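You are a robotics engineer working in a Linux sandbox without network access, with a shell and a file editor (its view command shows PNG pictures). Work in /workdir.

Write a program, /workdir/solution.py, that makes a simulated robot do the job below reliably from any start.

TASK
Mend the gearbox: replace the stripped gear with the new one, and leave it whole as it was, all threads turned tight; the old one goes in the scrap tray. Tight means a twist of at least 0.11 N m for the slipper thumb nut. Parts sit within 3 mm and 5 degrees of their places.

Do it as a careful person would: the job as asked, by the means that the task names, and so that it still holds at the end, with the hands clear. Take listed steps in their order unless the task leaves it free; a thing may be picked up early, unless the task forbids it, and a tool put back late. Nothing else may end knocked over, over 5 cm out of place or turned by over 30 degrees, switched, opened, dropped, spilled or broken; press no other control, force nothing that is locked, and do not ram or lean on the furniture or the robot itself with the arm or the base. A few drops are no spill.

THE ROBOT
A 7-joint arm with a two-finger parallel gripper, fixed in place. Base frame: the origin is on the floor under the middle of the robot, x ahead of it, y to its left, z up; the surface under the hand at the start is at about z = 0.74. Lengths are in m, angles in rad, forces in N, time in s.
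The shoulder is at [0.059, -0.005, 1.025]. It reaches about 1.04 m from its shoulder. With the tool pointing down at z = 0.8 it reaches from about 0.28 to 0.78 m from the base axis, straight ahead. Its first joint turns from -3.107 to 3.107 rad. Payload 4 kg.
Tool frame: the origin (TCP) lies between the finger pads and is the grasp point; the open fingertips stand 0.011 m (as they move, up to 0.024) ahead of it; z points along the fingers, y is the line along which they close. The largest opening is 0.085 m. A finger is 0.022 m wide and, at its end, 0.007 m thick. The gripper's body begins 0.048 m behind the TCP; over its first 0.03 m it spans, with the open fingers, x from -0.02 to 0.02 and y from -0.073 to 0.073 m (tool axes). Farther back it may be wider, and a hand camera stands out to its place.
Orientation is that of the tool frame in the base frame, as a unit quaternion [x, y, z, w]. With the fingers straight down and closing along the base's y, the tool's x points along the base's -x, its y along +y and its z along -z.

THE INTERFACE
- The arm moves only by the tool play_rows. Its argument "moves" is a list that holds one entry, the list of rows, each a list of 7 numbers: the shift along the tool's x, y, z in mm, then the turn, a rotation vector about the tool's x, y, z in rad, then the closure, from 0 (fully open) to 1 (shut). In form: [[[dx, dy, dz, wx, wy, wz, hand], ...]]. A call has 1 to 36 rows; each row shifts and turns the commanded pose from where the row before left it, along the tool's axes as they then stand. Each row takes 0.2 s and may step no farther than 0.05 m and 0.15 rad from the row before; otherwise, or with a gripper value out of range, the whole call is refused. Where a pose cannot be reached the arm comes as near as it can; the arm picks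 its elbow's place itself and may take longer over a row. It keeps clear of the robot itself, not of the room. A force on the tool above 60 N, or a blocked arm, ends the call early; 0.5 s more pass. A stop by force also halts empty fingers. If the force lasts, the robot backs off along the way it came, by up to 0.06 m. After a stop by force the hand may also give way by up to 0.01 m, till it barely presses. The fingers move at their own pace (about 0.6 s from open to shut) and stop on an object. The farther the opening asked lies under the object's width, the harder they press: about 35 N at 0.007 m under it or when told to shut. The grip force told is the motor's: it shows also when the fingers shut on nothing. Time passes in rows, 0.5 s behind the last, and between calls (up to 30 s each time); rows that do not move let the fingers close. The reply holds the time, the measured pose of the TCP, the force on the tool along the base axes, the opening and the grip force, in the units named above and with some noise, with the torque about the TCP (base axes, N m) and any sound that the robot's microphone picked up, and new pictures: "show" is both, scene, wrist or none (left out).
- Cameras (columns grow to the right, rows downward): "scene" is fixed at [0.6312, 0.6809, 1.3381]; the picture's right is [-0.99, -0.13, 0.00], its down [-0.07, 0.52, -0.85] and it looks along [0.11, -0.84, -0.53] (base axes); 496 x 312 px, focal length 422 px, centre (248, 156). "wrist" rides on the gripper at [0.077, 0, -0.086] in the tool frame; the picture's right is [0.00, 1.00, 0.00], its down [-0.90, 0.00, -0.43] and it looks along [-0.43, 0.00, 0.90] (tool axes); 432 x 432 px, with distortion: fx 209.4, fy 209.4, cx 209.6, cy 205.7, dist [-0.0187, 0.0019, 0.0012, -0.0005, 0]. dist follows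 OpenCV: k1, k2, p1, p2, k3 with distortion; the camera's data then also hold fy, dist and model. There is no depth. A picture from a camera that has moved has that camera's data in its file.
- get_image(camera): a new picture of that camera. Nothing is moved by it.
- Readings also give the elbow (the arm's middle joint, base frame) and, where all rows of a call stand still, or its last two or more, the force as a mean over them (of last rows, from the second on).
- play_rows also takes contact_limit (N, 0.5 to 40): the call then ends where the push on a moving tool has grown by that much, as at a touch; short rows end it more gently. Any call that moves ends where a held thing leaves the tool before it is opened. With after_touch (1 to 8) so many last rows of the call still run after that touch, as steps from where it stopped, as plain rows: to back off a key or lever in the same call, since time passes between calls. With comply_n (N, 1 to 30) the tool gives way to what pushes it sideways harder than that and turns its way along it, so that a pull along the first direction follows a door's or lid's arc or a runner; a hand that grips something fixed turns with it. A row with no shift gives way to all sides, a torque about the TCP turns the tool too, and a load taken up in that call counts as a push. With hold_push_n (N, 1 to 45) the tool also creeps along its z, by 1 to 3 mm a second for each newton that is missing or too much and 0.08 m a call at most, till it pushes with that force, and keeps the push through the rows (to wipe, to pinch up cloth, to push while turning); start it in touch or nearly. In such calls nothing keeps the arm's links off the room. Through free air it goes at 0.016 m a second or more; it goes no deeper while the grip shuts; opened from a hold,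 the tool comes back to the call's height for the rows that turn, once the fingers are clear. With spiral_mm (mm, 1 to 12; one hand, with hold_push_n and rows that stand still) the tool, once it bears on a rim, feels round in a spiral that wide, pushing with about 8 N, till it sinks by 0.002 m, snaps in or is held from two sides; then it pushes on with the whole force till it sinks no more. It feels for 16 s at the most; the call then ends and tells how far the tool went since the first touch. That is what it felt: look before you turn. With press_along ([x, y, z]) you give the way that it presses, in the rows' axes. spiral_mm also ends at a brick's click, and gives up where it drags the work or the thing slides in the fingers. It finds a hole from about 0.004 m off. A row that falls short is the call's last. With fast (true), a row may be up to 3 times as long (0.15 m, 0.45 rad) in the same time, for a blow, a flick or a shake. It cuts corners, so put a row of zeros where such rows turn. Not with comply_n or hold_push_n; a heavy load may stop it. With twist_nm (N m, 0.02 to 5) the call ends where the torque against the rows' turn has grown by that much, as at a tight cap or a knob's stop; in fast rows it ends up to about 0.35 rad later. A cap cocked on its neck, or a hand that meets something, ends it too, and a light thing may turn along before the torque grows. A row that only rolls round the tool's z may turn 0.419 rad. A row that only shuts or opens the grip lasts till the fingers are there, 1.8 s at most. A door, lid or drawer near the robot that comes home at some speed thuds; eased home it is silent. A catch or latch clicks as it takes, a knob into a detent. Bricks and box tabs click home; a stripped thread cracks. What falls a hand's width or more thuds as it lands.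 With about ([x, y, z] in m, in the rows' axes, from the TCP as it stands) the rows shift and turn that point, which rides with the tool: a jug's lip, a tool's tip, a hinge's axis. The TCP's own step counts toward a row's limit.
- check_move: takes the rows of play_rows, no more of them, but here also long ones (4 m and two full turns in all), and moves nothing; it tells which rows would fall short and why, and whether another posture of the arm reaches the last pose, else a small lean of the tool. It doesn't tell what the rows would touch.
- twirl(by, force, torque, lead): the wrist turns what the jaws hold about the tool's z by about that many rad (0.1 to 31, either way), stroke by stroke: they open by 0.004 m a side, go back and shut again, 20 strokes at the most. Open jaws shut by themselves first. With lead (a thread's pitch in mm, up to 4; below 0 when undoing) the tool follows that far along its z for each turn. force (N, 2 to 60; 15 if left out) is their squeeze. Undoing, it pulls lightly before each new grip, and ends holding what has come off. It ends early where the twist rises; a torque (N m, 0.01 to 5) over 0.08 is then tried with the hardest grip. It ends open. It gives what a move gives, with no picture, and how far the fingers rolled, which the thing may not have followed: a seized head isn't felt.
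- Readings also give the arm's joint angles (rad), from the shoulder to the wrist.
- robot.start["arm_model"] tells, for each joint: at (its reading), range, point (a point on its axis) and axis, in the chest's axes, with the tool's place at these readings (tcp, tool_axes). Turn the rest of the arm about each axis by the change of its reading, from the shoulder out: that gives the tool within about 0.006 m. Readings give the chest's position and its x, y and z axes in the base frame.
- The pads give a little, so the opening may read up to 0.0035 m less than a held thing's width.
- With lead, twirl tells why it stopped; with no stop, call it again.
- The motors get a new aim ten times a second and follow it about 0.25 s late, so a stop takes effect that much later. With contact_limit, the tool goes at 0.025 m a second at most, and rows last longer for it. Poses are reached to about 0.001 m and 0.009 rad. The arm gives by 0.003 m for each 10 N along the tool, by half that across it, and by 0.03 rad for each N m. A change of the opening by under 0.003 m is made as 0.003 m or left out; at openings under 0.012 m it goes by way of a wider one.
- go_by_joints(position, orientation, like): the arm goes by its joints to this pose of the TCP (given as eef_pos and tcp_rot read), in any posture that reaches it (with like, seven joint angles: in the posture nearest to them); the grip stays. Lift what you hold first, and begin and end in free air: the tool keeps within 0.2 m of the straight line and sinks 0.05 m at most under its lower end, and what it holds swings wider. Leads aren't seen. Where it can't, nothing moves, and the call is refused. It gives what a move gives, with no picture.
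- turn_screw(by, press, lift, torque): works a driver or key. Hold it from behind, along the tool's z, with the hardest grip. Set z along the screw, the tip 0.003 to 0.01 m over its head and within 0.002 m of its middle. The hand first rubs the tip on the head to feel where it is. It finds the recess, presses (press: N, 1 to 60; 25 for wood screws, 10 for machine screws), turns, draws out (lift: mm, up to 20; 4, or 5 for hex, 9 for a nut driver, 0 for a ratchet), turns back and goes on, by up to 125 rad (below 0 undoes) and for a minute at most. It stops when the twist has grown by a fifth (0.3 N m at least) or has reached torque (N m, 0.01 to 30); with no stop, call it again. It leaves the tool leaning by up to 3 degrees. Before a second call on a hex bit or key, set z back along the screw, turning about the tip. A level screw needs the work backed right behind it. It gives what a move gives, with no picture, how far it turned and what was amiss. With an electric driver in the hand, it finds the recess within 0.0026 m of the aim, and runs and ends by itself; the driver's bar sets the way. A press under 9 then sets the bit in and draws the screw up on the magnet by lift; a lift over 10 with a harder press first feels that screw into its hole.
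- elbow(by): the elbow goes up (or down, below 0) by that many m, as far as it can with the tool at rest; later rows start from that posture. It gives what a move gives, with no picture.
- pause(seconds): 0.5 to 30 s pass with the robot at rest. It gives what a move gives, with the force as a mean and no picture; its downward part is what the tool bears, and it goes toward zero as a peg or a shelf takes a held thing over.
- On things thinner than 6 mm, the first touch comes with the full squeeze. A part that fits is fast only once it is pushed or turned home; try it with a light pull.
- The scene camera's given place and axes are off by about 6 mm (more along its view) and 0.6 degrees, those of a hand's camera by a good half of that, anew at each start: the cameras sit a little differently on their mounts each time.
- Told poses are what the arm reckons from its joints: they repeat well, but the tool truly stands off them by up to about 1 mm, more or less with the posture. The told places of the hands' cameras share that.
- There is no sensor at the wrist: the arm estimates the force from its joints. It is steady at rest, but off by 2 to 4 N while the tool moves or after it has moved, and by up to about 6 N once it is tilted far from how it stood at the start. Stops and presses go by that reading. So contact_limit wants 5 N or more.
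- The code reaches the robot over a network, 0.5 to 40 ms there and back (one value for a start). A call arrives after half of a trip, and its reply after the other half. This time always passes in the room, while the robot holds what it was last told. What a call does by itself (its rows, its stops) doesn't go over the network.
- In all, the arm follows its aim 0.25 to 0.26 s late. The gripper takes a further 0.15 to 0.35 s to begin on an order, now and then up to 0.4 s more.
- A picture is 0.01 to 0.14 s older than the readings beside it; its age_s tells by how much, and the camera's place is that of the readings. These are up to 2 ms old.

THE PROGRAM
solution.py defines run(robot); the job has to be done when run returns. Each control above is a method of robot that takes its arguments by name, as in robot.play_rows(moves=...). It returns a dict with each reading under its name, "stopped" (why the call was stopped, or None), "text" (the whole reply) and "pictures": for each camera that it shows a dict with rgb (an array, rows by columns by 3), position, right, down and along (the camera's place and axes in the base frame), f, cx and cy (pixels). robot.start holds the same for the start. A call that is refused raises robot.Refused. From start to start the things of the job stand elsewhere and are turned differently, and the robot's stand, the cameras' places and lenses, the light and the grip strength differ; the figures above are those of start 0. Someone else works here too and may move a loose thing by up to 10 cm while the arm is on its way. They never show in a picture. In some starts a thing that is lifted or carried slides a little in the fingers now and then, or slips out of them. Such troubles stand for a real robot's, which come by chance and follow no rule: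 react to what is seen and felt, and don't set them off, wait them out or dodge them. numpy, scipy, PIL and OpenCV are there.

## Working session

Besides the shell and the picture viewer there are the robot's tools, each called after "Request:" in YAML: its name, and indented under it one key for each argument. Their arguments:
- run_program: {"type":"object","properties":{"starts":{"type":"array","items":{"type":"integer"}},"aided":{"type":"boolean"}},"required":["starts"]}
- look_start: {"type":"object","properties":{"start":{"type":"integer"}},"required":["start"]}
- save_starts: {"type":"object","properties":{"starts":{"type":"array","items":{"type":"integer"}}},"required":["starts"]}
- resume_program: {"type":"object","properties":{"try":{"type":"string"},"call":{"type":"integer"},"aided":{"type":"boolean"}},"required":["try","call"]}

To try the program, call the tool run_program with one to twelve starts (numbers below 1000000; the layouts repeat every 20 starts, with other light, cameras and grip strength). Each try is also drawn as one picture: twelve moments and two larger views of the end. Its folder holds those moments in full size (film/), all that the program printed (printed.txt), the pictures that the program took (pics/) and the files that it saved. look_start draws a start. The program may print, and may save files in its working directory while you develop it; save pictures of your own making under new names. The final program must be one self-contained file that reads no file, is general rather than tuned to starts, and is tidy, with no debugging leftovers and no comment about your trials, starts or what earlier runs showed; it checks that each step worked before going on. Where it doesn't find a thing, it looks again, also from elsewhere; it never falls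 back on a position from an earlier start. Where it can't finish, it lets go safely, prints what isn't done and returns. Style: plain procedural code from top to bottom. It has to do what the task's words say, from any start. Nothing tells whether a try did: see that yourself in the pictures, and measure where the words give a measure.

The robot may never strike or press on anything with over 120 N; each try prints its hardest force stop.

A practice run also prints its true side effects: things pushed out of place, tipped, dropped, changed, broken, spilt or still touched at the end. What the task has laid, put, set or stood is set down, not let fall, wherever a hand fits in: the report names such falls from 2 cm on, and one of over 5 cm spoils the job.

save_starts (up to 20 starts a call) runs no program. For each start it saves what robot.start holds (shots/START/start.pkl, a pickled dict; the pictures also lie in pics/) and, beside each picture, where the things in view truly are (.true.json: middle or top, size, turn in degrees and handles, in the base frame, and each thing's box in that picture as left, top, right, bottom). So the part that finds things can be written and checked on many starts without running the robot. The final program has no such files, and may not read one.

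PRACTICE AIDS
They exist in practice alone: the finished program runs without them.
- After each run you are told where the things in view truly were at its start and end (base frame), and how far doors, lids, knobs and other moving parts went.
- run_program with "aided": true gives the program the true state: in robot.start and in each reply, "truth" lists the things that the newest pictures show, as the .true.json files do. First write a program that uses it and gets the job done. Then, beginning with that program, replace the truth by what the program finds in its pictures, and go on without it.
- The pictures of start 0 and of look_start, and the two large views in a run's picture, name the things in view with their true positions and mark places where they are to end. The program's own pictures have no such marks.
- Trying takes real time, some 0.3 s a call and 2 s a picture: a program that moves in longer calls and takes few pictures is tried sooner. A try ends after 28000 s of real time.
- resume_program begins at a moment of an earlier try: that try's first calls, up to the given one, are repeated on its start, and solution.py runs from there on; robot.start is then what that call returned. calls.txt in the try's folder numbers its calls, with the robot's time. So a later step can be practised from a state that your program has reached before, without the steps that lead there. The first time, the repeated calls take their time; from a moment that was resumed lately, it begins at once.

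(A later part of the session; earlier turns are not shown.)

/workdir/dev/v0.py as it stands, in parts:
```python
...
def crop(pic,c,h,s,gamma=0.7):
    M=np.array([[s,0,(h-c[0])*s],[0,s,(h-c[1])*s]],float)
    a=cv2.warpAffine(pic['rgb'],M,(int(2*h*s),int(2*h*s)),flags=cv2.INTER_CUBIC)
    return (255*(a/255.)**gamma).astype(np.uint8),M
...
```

Request:
run_program:
  starts: [1022,1023,1024,1025,1026,1027,1028,1029,1030,1031,1032,1033]

```text
start 1022: the program ran to its end; ended at 857 s after 301 calls; force stops 0; side effects: none; picture: runs/053_start1022/film.png
truly, at the start (base frame, m): new gear middle [0.575, 0.055, 0.761], turned -90.0 degrees; slipper plate middle [0.59, -0.1, 0.823], turned -90.0 degrees; slipper thumb nut middle [0.59, -0.1, 0.847], turned -90.0 degrees; gear cover middle [0.59, -0.108, 0.828], turned -90.0 degrees; stripped gear middle [0.59, -0.1, 0.815], turned -90.0 degrees; scrap tray top [0.58, -0.285, 0.744], turned -90.0 degrees
truly, at the end (base frame, m): new gear middle [0.59, -0.1, 0.815], turned -90.0 degrees; slipper plate middle [0.59, -0.1, 0.823], turned -90.0 degrees; slipper spring middle [0.589, -0.1, 0.835], turned -91.0 degrees; slipper thumb nut middle [0.59, -0.1, 0.847], turned 99.0 degrees; gear cover middle [0.59, -0.108, 0.828], turned -89.0 degrees; stripped gear middle [0.58, -0.284, 0.747], turned -90.0 degrees; scrap tray top [0.58, -0.285, 0.744], turned -90.0 degrees; scrap tray middle [0.58, -0.285, 0.754], turned -90.0 degrees; leaflet middle [0.837, -0.196, 0.873], turned -97.0 degrees
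The gearbox is mended.

start 1023: the program ran to its end; ended at 1080 s after 426 calls; force stops 0; side effects: none; picture: runs/053_start1023/film.png
truly, at the start (base frame, m): new gear middle [0.725, 0.105, 0.761], turned -90.0 degrees; slipper plate middle [0.74, -0.05, 0.823], turned -90.0 degrees; slipper thumb nut middle [0.74, -0.05, 0.847], turned -90.0 degrees; gear cover middle [0.74, -0.058, 0.828], turned -90.0 degrees; stripped gear middle [0.74, -0.05, 0.815], turned -90.0 degrees; scrap tray top [0.73, -0.235, 0.744], turned -90.0 degrees
truly, at the end (base frame, m): new gear middle [0.74, -0.05, 0.815], turned -90.0 degrees; slipper plate middle [0.74, -0.05, 0.823], turned -91.0 degrees; slipper thumb nut middle [0.74, -0.05, 0.847], turned 98.0 degrees; gear cover middle [0.74, -0.058, 0.828], turned -90.0 degrees; stripped gear middle [0.728, -0.235, 0.747], turned -90.0 degrees; scrap tray top [0.73, -0.235, 0.744], turned -90.0 degrees; scrap tray middle [0.73, -0.235, 0.754], turned -90.0 degrees
spring: it isn't in the fingers
spring: the fingers can't get round it
The gearbox is mended.

start 1024: the program ran to its end; ended at 829 s after 291 calls; force stops 0; side effects: none; picture: runs/053_start1024/film.png
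truly, at the start (base frame, m): new gear middle [0.725, 0.155, 0.761], turned -90.0 degrees; slipper plate middle [0.74, 0.0, 0.823], turned -90.0 degrees; slipper thumb nut middle [0.74, 0.0, 0.847], turned -90.0 degrees; gear cover middle [0.74, -0.008, 0.828], turned -90.0 degrees; stripped gear middle [0.74, 0.0, 0.815], turned -90.0 degrees; scrap tray top [0.73, -0.185, 0.744], turned -90.0 degrees
truly, at the end (base frame, m): new gear middle [0.74, 0.0, 0.815], turned -90.0 degrees; slipper plate middle [0.74, 0.0, 0.823], turned -90.0 degrees; slipper thumb nut middle [0.74, 0.0, 0.847], turned 97.0 degrees; gear cover middle [0.74, -0.008, 0.828], turned -90.0 degrees; stripped gear middle [0.73, -0.185, 0.747], turned -90.0 degrees; scrap tray top [0.73, -0.185, 0.744], turned -90.0 degrees; scrap tray middle [0.73, -0.185, 0.754], turned -90.0 degrees
The gearbox is mended.

start 1025: the program ran to its end; ended at 873 s after 316 calls; force stops 0; side effects: none; picture: runs/053_start1025/film.png
truly, at the start (base frame, m): new gear middle [0.625, 0.105, 0.761], turned -90.0 degrees; slipper plate middle [0.64, -0.05, 0.823], turned -90.0 degrees; slipper spring middle [0.64, -0.05, 0.835], turned -90.0 degrees; slipper thumb nut middle [0.64, -0.05, 0.847], turned -90.0 degrees; gear cover middle [0.64, -0.058, 0.828], turned -90.0 degrees; stripped gear middle [0.64, -0.05, 0.815], turned -90.0 degrees; scrap tray top [0.63, -0.235, 0.744], turned -90.0 degrees
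truly, at the end (base frame, m): new gear middle [0.64, -0.05, 0.815], turned -90.0 degrees; slipper plate middle [0.64, -0.05, 0.823], turned -91.0 degrees; slipper spring middle [0.64, -0.05, 0.835], turned -91.0 degrees; slipper thumb nut middle [0.64, -0.05, 0.847], turned 99.0 degrees; gear cover middle [0.64, -0.058, 0.828], turned -90.0 degrees; stripped gear middle [0.63, -0.236, 0.747], turned -90.0 degrees; scrap tray top [0.63, -0.235, 0.744], turned -90.0 degrees; scrap tray middle [0.63, -0.235, 0.754], turned -90.0 degrees
The gearbox is mended.

start 1026: the program ran to its end; ended at 847 s after 303 calls; force stops 0; side effects: none; picture: runs/053_start1026/film.png
truly, at the start (base frame, m): new gear middle [0.575, 0.205, 0.761], turned -90.0 degrees; slipper plate middle [0.59, 0.05, 0.823], turned -90.0 degrees; slipper thumb nut middle [0.59, 0.05, 0.847], turned -90.0 degrees; gear cover middle [0.59, 0.042, 0.828], turned -90.0 degrees; stripped gear middle [0.59, 0.05, 0.815], turned -90.0 degrees; scrap tray top [0.58, -0.135, 0.744], turned -90.0 degrees; scrap tray middle [0.58, -0.135, 0.754], turned -90.0 degrees
truly, at the end (base frame, m): new gear middle [0.59, 0.05, 0.815], turned -90.0 degrees; slipper plate middle [0.59, 0.05, 0.823], turned -90.0 degrees; slipper spring middle [0.59, 0.05, 0.835], turned -90.0 degrees; slipper thumb nut middle [0.59, 0.05, 0.847], turned 100.0 degrees; gear cover middle [0.59, 0.042, 0.828], turned -90.0 degrees; stripped gear middle [0.582, -0.136, 0.747], turned -90.0 degrees; scrap tray top [0.58, -0.135, 0.744], turned -90.0 degrees; scrap tray middle [0.58, -0.135, 0.754], turned -90.0 degrees
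The gearbox is mended.

start 1027: the program ran to its end; ended at 830 s after 288 calls; force stops 0; side effects: none; picture: runs/053_start1027/film.png
truly, at the start (base frame, m): new gear middle [0.675, 0.155, 0.761], turned -90.0 degrees; slipper plate middle [0.69, 0.0, 0.823], turned -90.0 degrees; slipper thumb nut middle [0.69, 0.0, 0.847], turned -90.0 degrees; gear cover middle [0.69, -0.008, 0.828], turned -90.0 degrees; stripped gear middle [0.69, 0.0, 0.815], turned -90.0 degrees; scrap tray top [0.68, -0.185, 0.744], turned -90.0 degrees
truly, at the end (base frame, m): new gear middle [0.69, 0.0, 0.815], turned -90.0 degrees; slipper plate middle [0.69, 0.0, 0.823], turned -90.0 degrees; slipper spring middle [0.689, 0.0, 0.835], turned -90.0 degrees; slipper thumb nut middle [0.69, 0.0, 0.847], turned 99.0 degrees; gear cover middle [0.69, -0.008, 0.828], turned -89.0 degrees; stripped gear middle [0.681, -0.184, 0.747], turned -90.0 degrees; scrap tray top [0.68, -0.185, 0.744], turned -90.0 degrees; scrap tray middle [0.68, -0.185, 0.754], turned -90.0 degrees; leaflet middle [0.866, 0.111, 0.873], turned -86.0 degrees
The gearbox is mended.

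start 1028: the program ran to its end; ended at 912 s after 332 calls; force stops 0; side effects: none; picture: runs/053_start1028/film.png
truly, at the start (base frame, m): new gear middle [0.725, 0.205, 0.761], turned -90.0 degrees; slipper plate middle [0.74, 0.05, 0.823], turned -90.0 degrees; slipper thumb nut middle [0.74, 0.05, 0.847], turned -90.0 degrees; gear cover middle [0.74, 0.042, 0.828], turned -90.0 degrees; stripped gear middle [0.74, 0.05, 0.815], turned -90.0 degrees; scrap tray top [0.635, 0.083, 0.744], turned -84.0 degrees
truly, at the end (base frame, m): new gear middle [0.74, 0.05, 0.815], turned -90.0 degrees; slipper plate middle [0.74, 0.05, 0.823], turned -90.0 degrees; slipper thumb nut middle [0.74, 0.05, 0.847], turned 96.0 degrees; gear cover middle [0.74, 0.042, 0.828], turned -91.0 degrees; stripped gear middle [0.636, 0.082, 0.747], turned -90.0 degrees; scrap tray top [0.635, 0.083, 0.744], turned -84.0 degrees; scrap tray middle [0.635, 0.083, 0.754], turned -84.0 degrees
plate: it isn't in the fingers
The gearbox is mended.

start 1029: the program ran to its end; ended at 824 s after 288 calls; force stops 0; side effects: none; picture: runs/053_start1029/film.png
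truly, at the start (base frame, m): new gear middle [0.725, 0.105, 0.761], turned -90.0 degrees; slipper plate middle [0.74, -0.05, 0.823], turned -90.0 degrees; slipper thumb nut middle [0.74, -0.05, 0.847], turned -90.0 degrees; gear cover middle [0.74, -0.058, 0.828], turned -90.0 degrees; stripped gear middle [0.74, -0.05, 0.815], turned -90.0 degrees; scrap tray top [0.73, -0.235, 0.744], turned -90.0 degrees
truly, at the end (base frame, m): new gear middle [0.74, -0.05, 0.815], turned -90.0 degrees; slipper plate middle [0.74, -0.05, 0.823], turned -90.0 degrees; slipper thumb nut middle [0.74, -0.05, 0.847], turned 98.0 degrees; gear cover middle [0.74, -0.058, 0.828], turned -88.0 degrees; scrap tray middle [0.73, -0.235, 0.754], turned -90.0 degrees
The gearbox is mended.

start 1030: the program ran to its end; ended at 813 s after 287 calls; force stops 0; side effects: none; picture: runs/053_start1030/film.png
truly, at the start (base frame, m): new gear middle [0.575, 0.155, 0.761], turned -90.0 degrees; slipper plate middle [0.59, 0.0, 0.823], turned -90.0 degrees; slipper thumb nut middle [0.59, 0.0, 0.847], turned -90.0 degrees; gear cover middle [0.59, -0.008, 0.828], turned -90.0 degrees; stripped gear middle [0.59, 0.0, 0.815], turned -90.0 degrees; scrap tray top [0.58, -0.185, 0.744], turned -90.0 degrees; scrap tray middle [0.58, -0.185, 0.754], turned -90.0 degrees
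truly, at the end (base frame, m): new gear middle [0.59, 0.0, 0.815], turned -90.0 degrees; slipper plate middle [0.59, 0.0, 0.823], turned -90.0 degrees; slipper spring middle [0.591, 0.0, 0.835], turned -91.0 degrees; slipper thumb nut middle [0.59, 0.0, 0.847], turned 39.0 degrees; gear cover middle [0.59, -0.008, 0.828], turned -90.0 degrees; stripped gear middle [0.581, -0.185, 0.747], turned -90.0 degrees; scrap tray top [0.58, -0.185, 0.744], turned -90.0 degrees; scrap tray middle [0.58, -0.185, 0.754], turned -90.0 degrees; leaflet middle [0.797, -0.091, 0.873], turned -75.0 degrees
The gearbox is mended.

start 1031: the program ran to its end; ended at 902 s after 327 calls; force stops 0; side effects: none; picture: runs/053_start1031/film.png
truly, at the start (base frame, m): new gear middle [0.575, 0.055, 0.761], turned -90.0 degrees; slipper plate middle [0.59, -0.1, 0.823], turned -90.0 degrees; slipper thumb nut middle [0.59, -0.1, 0.847], turned -90.0 degrees; gear cover middle [0.59, -0.108, 0.828], turned -90.0 degrees; stripped gear middle [0.59, -0.1, 0.815], turned -90.0 degrees; scrap tray top [0.58, -0.285, 0.744], turned -90.0 degrees; scrap tray middle [0.58, -0.285, 0.754], turned -90.0 degrees
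truly, at the end (base frame, m): new gear middle [0.59, -0.1, 0.815], turned -90.0 degrees; slipper plate middle [0.59, -0.1, 0.823], turned -90.0 degrees; slipper spring middle [0.588, -0.1, 0.835], turned -91.0 degrees; slipper thumb nut middle [0.59, -0.1, 0.847], turned 98.0 degrees; gear cover middle [0.59, -0.108, 0.828], turned -90.0 degrees; stripped gear middle [0.579, -0.286, 0.747], turned -90.0 degrees; scrap tray top [0.58, -0.285, 0.744], turned -90.0 degrees; scrap tray middle [0.58, -0.285, 0.754], turned -90.0 degrees; leaflet middle [0.841, -0.131, 0.873], turned -109.0 degrees
cover: it isn't in the fingers
The gearbox is mended.

start 1032: the program ran to its end; ended at 852 s after 301 calls; force stops 0; side effects: none; picture: runs/053_start1032/film.png
truly, at the start (base frame, m): new gear middle [0.675, 0.155, 0.761], turned -90.0 degrees; slipper plate middle [0.69, 0.0, 0.823], turned -90.0 degrees; slipper thumb nut middle [0.69, 0.0, 0.847], turned -90.0 degrees; gear cover middle [0.69, -0.008, 0.828], turned -90.0 degrees; stripped gear middle [0.69, 0.0, 0.815], turned -90.0 degrees; scrap tray top [0.68, -0.185, 0.744], turned -90.0 degrees
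truly, at the end (base frame, m): new gear middle [0.69, 0.0, 0.815], turned -90.0 degrees; slipper plate middle [0.69, 0.0, 0.823], turned -90.0 degrees; slipper spring middle [0.69, 0.001, 0.835], turned -90.0 degrees; slipper thumb nut middle [0.69, 0.0, 0.847], turned 97.0 degrees; gear cover middle [0.69, -0.008, 0.828], turned -90.0 degrees; stripped gear middle [0.681, -0.187, 0.747], turned -90.0 degrees; scrap tray top [0.68, -0.185, 0.744], turned -90.0 degrees; scrap tray middle [0.68, -0.185, 0.754], turned -90.0 degrees
The gearbox is mended.

start 1033: the program ran to its end; ended at 837 s after 291 calls; force stops 0; side effects: none; picture: runs/053_start1033/film.png
truly, at the start (base frame, m): new gear middle [0.575, 0.205, 0.761], turned -90.0 degrees; slipper plate middle [0.59, 0.05, 0.823], turned -90.0 degrees; slipper thumb nut middle [0.59, 0.05, 0.847], turned -90.0 degrees; gear cover middle [0.59, 0.042, 0.828], turned -90.0 degrees; stripped gear middle [0.59, 0.05, 0.815], turned -90.0 degrees; scrap tray top [0.58, -0.135, 0.744], turned -90.0 degrees
truly, at the end (base frame, m): new gear middle [0.59, 0.05, 0.815], turned -90.0 degrees; slipper plate middle [0.59, 0.049, 0.823], turned -90.0 degrees; slipper spring middle [0.59, 0.048, 0.835], turned -90.0 degrees; slipper thumb nut middle [0.59, 0.05, 0.847], turned 37.0 degrees; gear cover middle [0.59, 0.042, 0.828], turned -90.0 degrees; stripped gear middle [0.581, -0.135, 0.747], turned -90.0 degrees; scrap tray top [0.58, -0.135, 0.744], turned -90.0 degrees; scrap tray middle [0.58, -0.135, 0.754], turned -90.0 degrees; leaflet middle [0.789, -0.069, 0.873], turned -97.0 degrees
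The gearbox is mended.
```

View /workdir/runs/053_start1029/film.png

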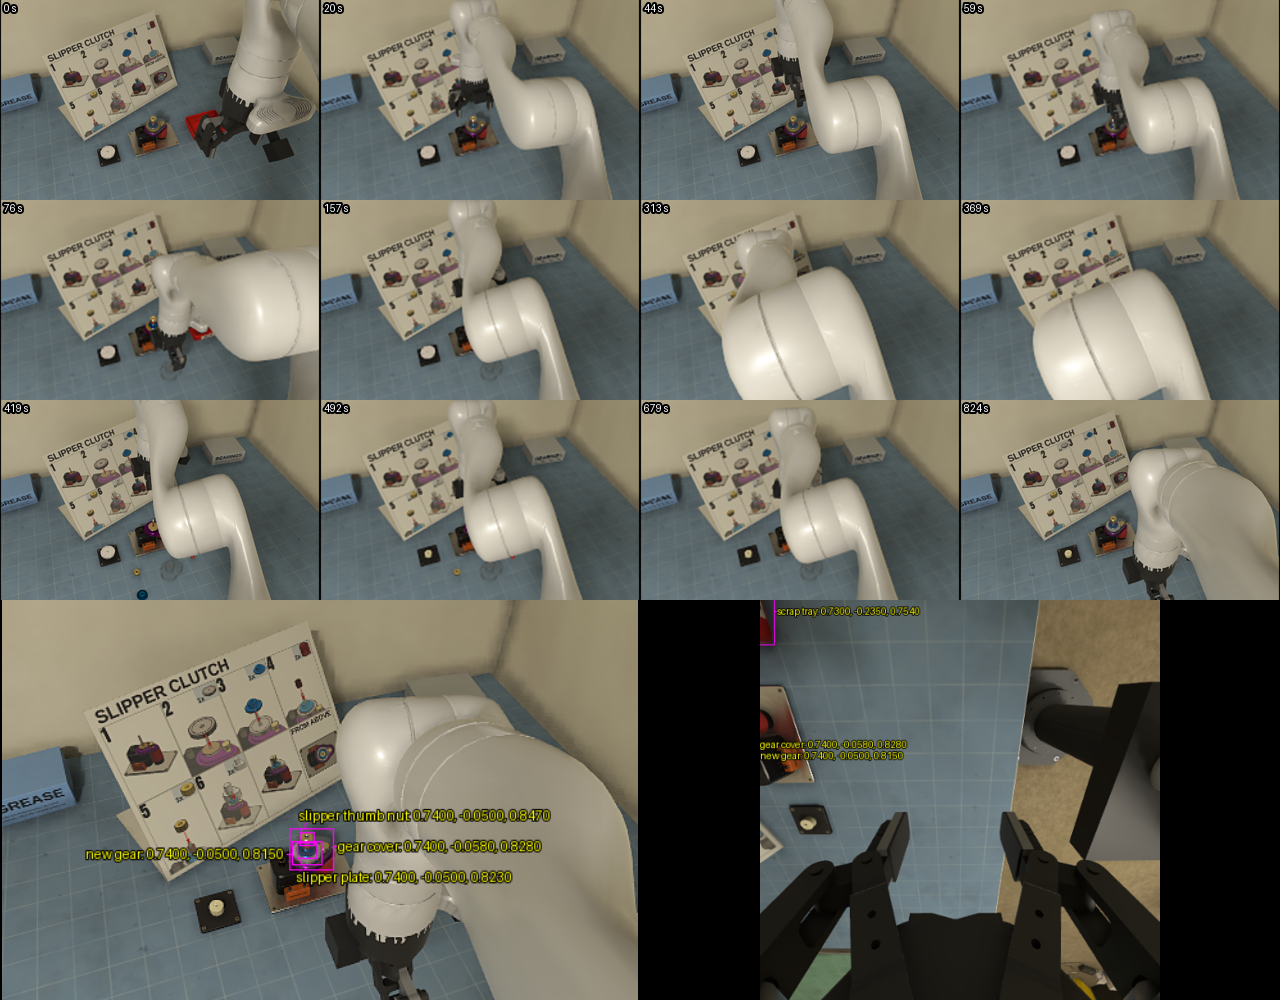

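```bash
cd /workdir && ls runs/053_start1029/pics | grep png | tr '\n' ' '; echo; ls runs/053_start1023/pics | grep png | tr '\n' ' '; ls runs/053_start1023/film
```

```text
000_scene.png 000_wrist.png 002_wrist.png 006_wrist.png 008_wrist.png 011_wrist.png 013_wrist.png 016_wrist.png 018_wrist.png 021_wrist.png 024_wrist.png 026_wrist.png 034_wrist.png 035_scene.png 039_wrist.png 044_wrist.png 050_wrist.png 058_wrist.png 072_wrist.png 098_wrist.png 110_wrist.png 117_wrist.png 129_wrist.png 135_wrist.png 147_wrist.png 156_wrist.png 167_wrist.png 168_wrist.png 173_wrist.png 175_wrist.png 176_scene.png 180_wrist.png 184_wrist.png 200_wrist.png 203_wrist.png 207_wrist.png 208_wrist.png 224_wrist.png 227_wrist.png 231_wrist.png 232_wrist.png 247_wrist.png 250_wrist.png 254_wrist.png 255_wrist.png 295_wrist.png 298_wrist.png 302_wrist.png 318_wrist.png 
000_scene.png 000_wrist.png 003_wrist.png 006_wrist.png 009_wrist.png 011_wrist.png 013_wrist.png 016_wrist.png 018_wrist.png 021_wrist.png 024_wrist.png 026_wrist.png 034_wrist.png 035_scene.png 039_wrist.png 044_wrist.png 050_wrist.png 057_wrist.png 071_wrist.png 098_wrist.png 110_wrist.png 117_wrist.png 126_wrist.png 129_wrist.png 131_wrist.png 133_wrist.png 135_wrist.png 137_wrist.png 138_scene.png 142_wrist.png 146_wrist.png 150_wrist.png 155_wrist.png 156_wrist.png 157_wrist.png 158_wrist.png 172_wrist.png 174_wrist.png 176_wrist.png 178_wrist.png 180_wrist.png 185_wrist.png 189_wrist.png 193_wrist.png 197_wrist.png 202_wrist.png 203_wrist.png 234_wrist.png 235_wrist.png 246_wrist.png 257_wrist.png 264_wrist.png 275_wrist.png 284_wrist.png 288_wrist.png 298_wrist.png 299_wrist.png 304_wrist.png 306_wrist.png 307_scene.png 311_wrist.png 315_wrist.png 330_wrist.png 333_wrist.png 337_wrist.png 338_wrist.png 353_wrist.png 356_wrist.png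 360_wrist.png 361_wrist.png 375_wrist.png 378_wrist.png 383_wrist.png 384_wrist.png 423_wrist.png 426_wrist.png 430_wrist.png 434_wrist.png 438_wrist.png 443_wrist.png 445_wrist.png 460_wrist.png 00_0s.png
01_33s.png
02_51s.png
03_73s.png
04_154s.png
05_305s.png
06_358s.png
07_448s.png
08_558s.png
09_688s.png
10_845s.png
11_1080s.png
```

```bash
cd /workdir && python3 - <<'E'
from PIL import Image
def im(p,box=None,s=432):
    i=Image.open(p).convert('RGB')
    if box: i=i.crop(box)
    return i.resize((s,s),Image.LANCZOS)
a='runs/053_start1029/pics/';b='runs/053_start1023/pics/'
L=[im(a+'168_wrist.png'),im(a+'318_wrist.png'),im(a+'295_wrist.png',(140,150,280,290)),im(b+'375_wrist.png',(140,150,280,290)),im(b+'423_wrist.png',(140,150,280,290)),im(b+'460_wrist.png',(140,150,280,290))]
o=Image.new('RGB',(432*3,864))
for k,i in enumerate(L): o.paste(i,(432*(k%3),432*(k//3)))
o.save('/tmp/chk.png')
E
```

```text
(no output)
```

View /tmp/chk.png

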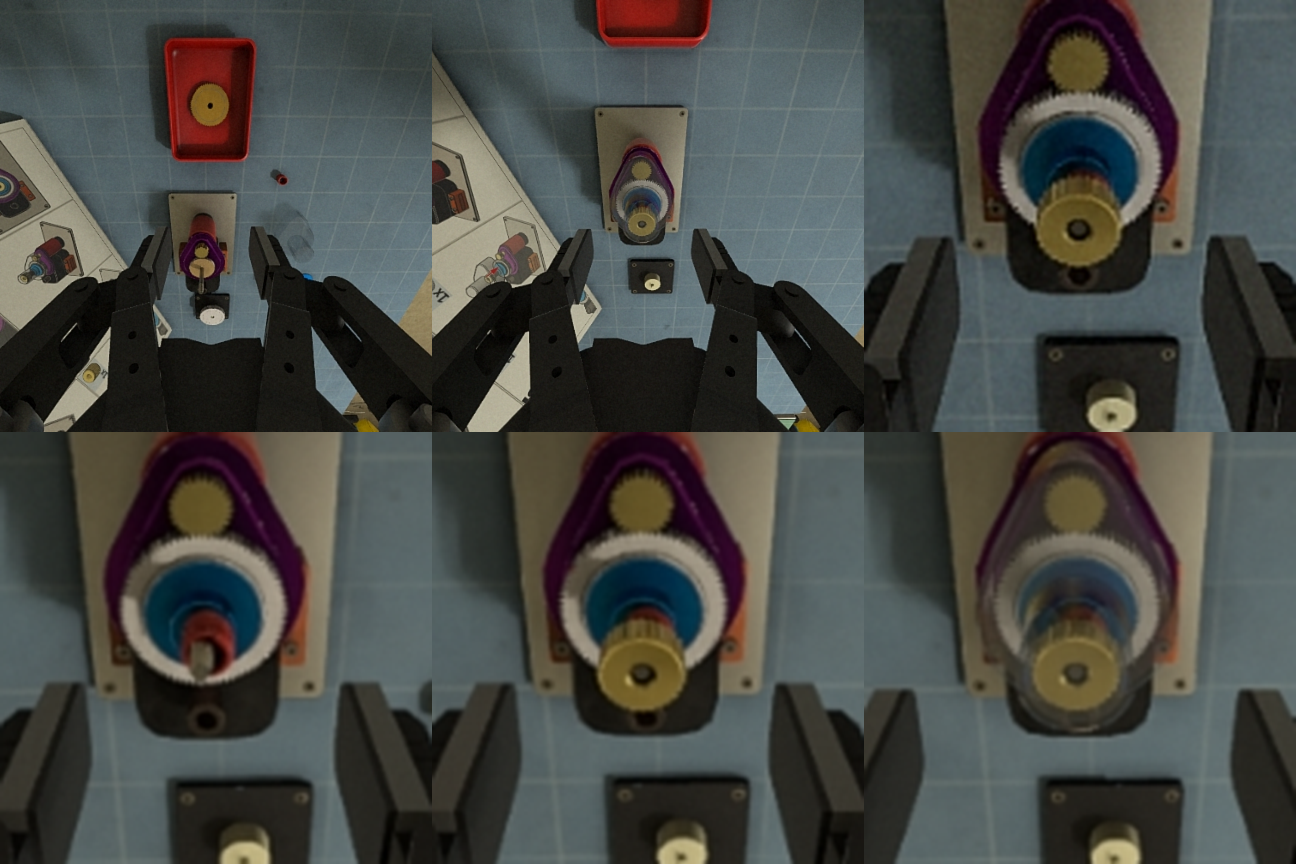

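```bash
cd /workdir && cmp solution.py runs/053_start1033/solution.py && cmp solution.py runs/049_start410/solution.py && echo "final file is the tested one"; for d in runs/049_* runs/053_*; do grep -v "is mended" $d/printed.txt | sed "s|^|$(basename $d): |" | cut -c1-90; done; grep -l "is mended" runs/049_*/printed.txt runs/053_*/printed.txt | wc -l
```

```text
final file is the tested one
049_start412: nut: it isn't in the fingers
049_start413: nut: the fingers didn't get hold of it
049_start415: spring: it isn't in the fingers
049_start416: nut: the fingers didn't get hold of it
049_start421: cover: it isn't in the fingers
049_start421: cover: the move fell short (stopped in row 1: the held thing left the tool; 
049_start421: nut: it isn't in the fingers
049_start421: spring: the fingers didn't get hold of it
053_start1023: spring: it isn't in the fingers
053_start1023: spring: the fingers can't get round it
053_start1028: plate: it isn't in the fingers
053_start1031: cover: it isn't in the fingers
24
```

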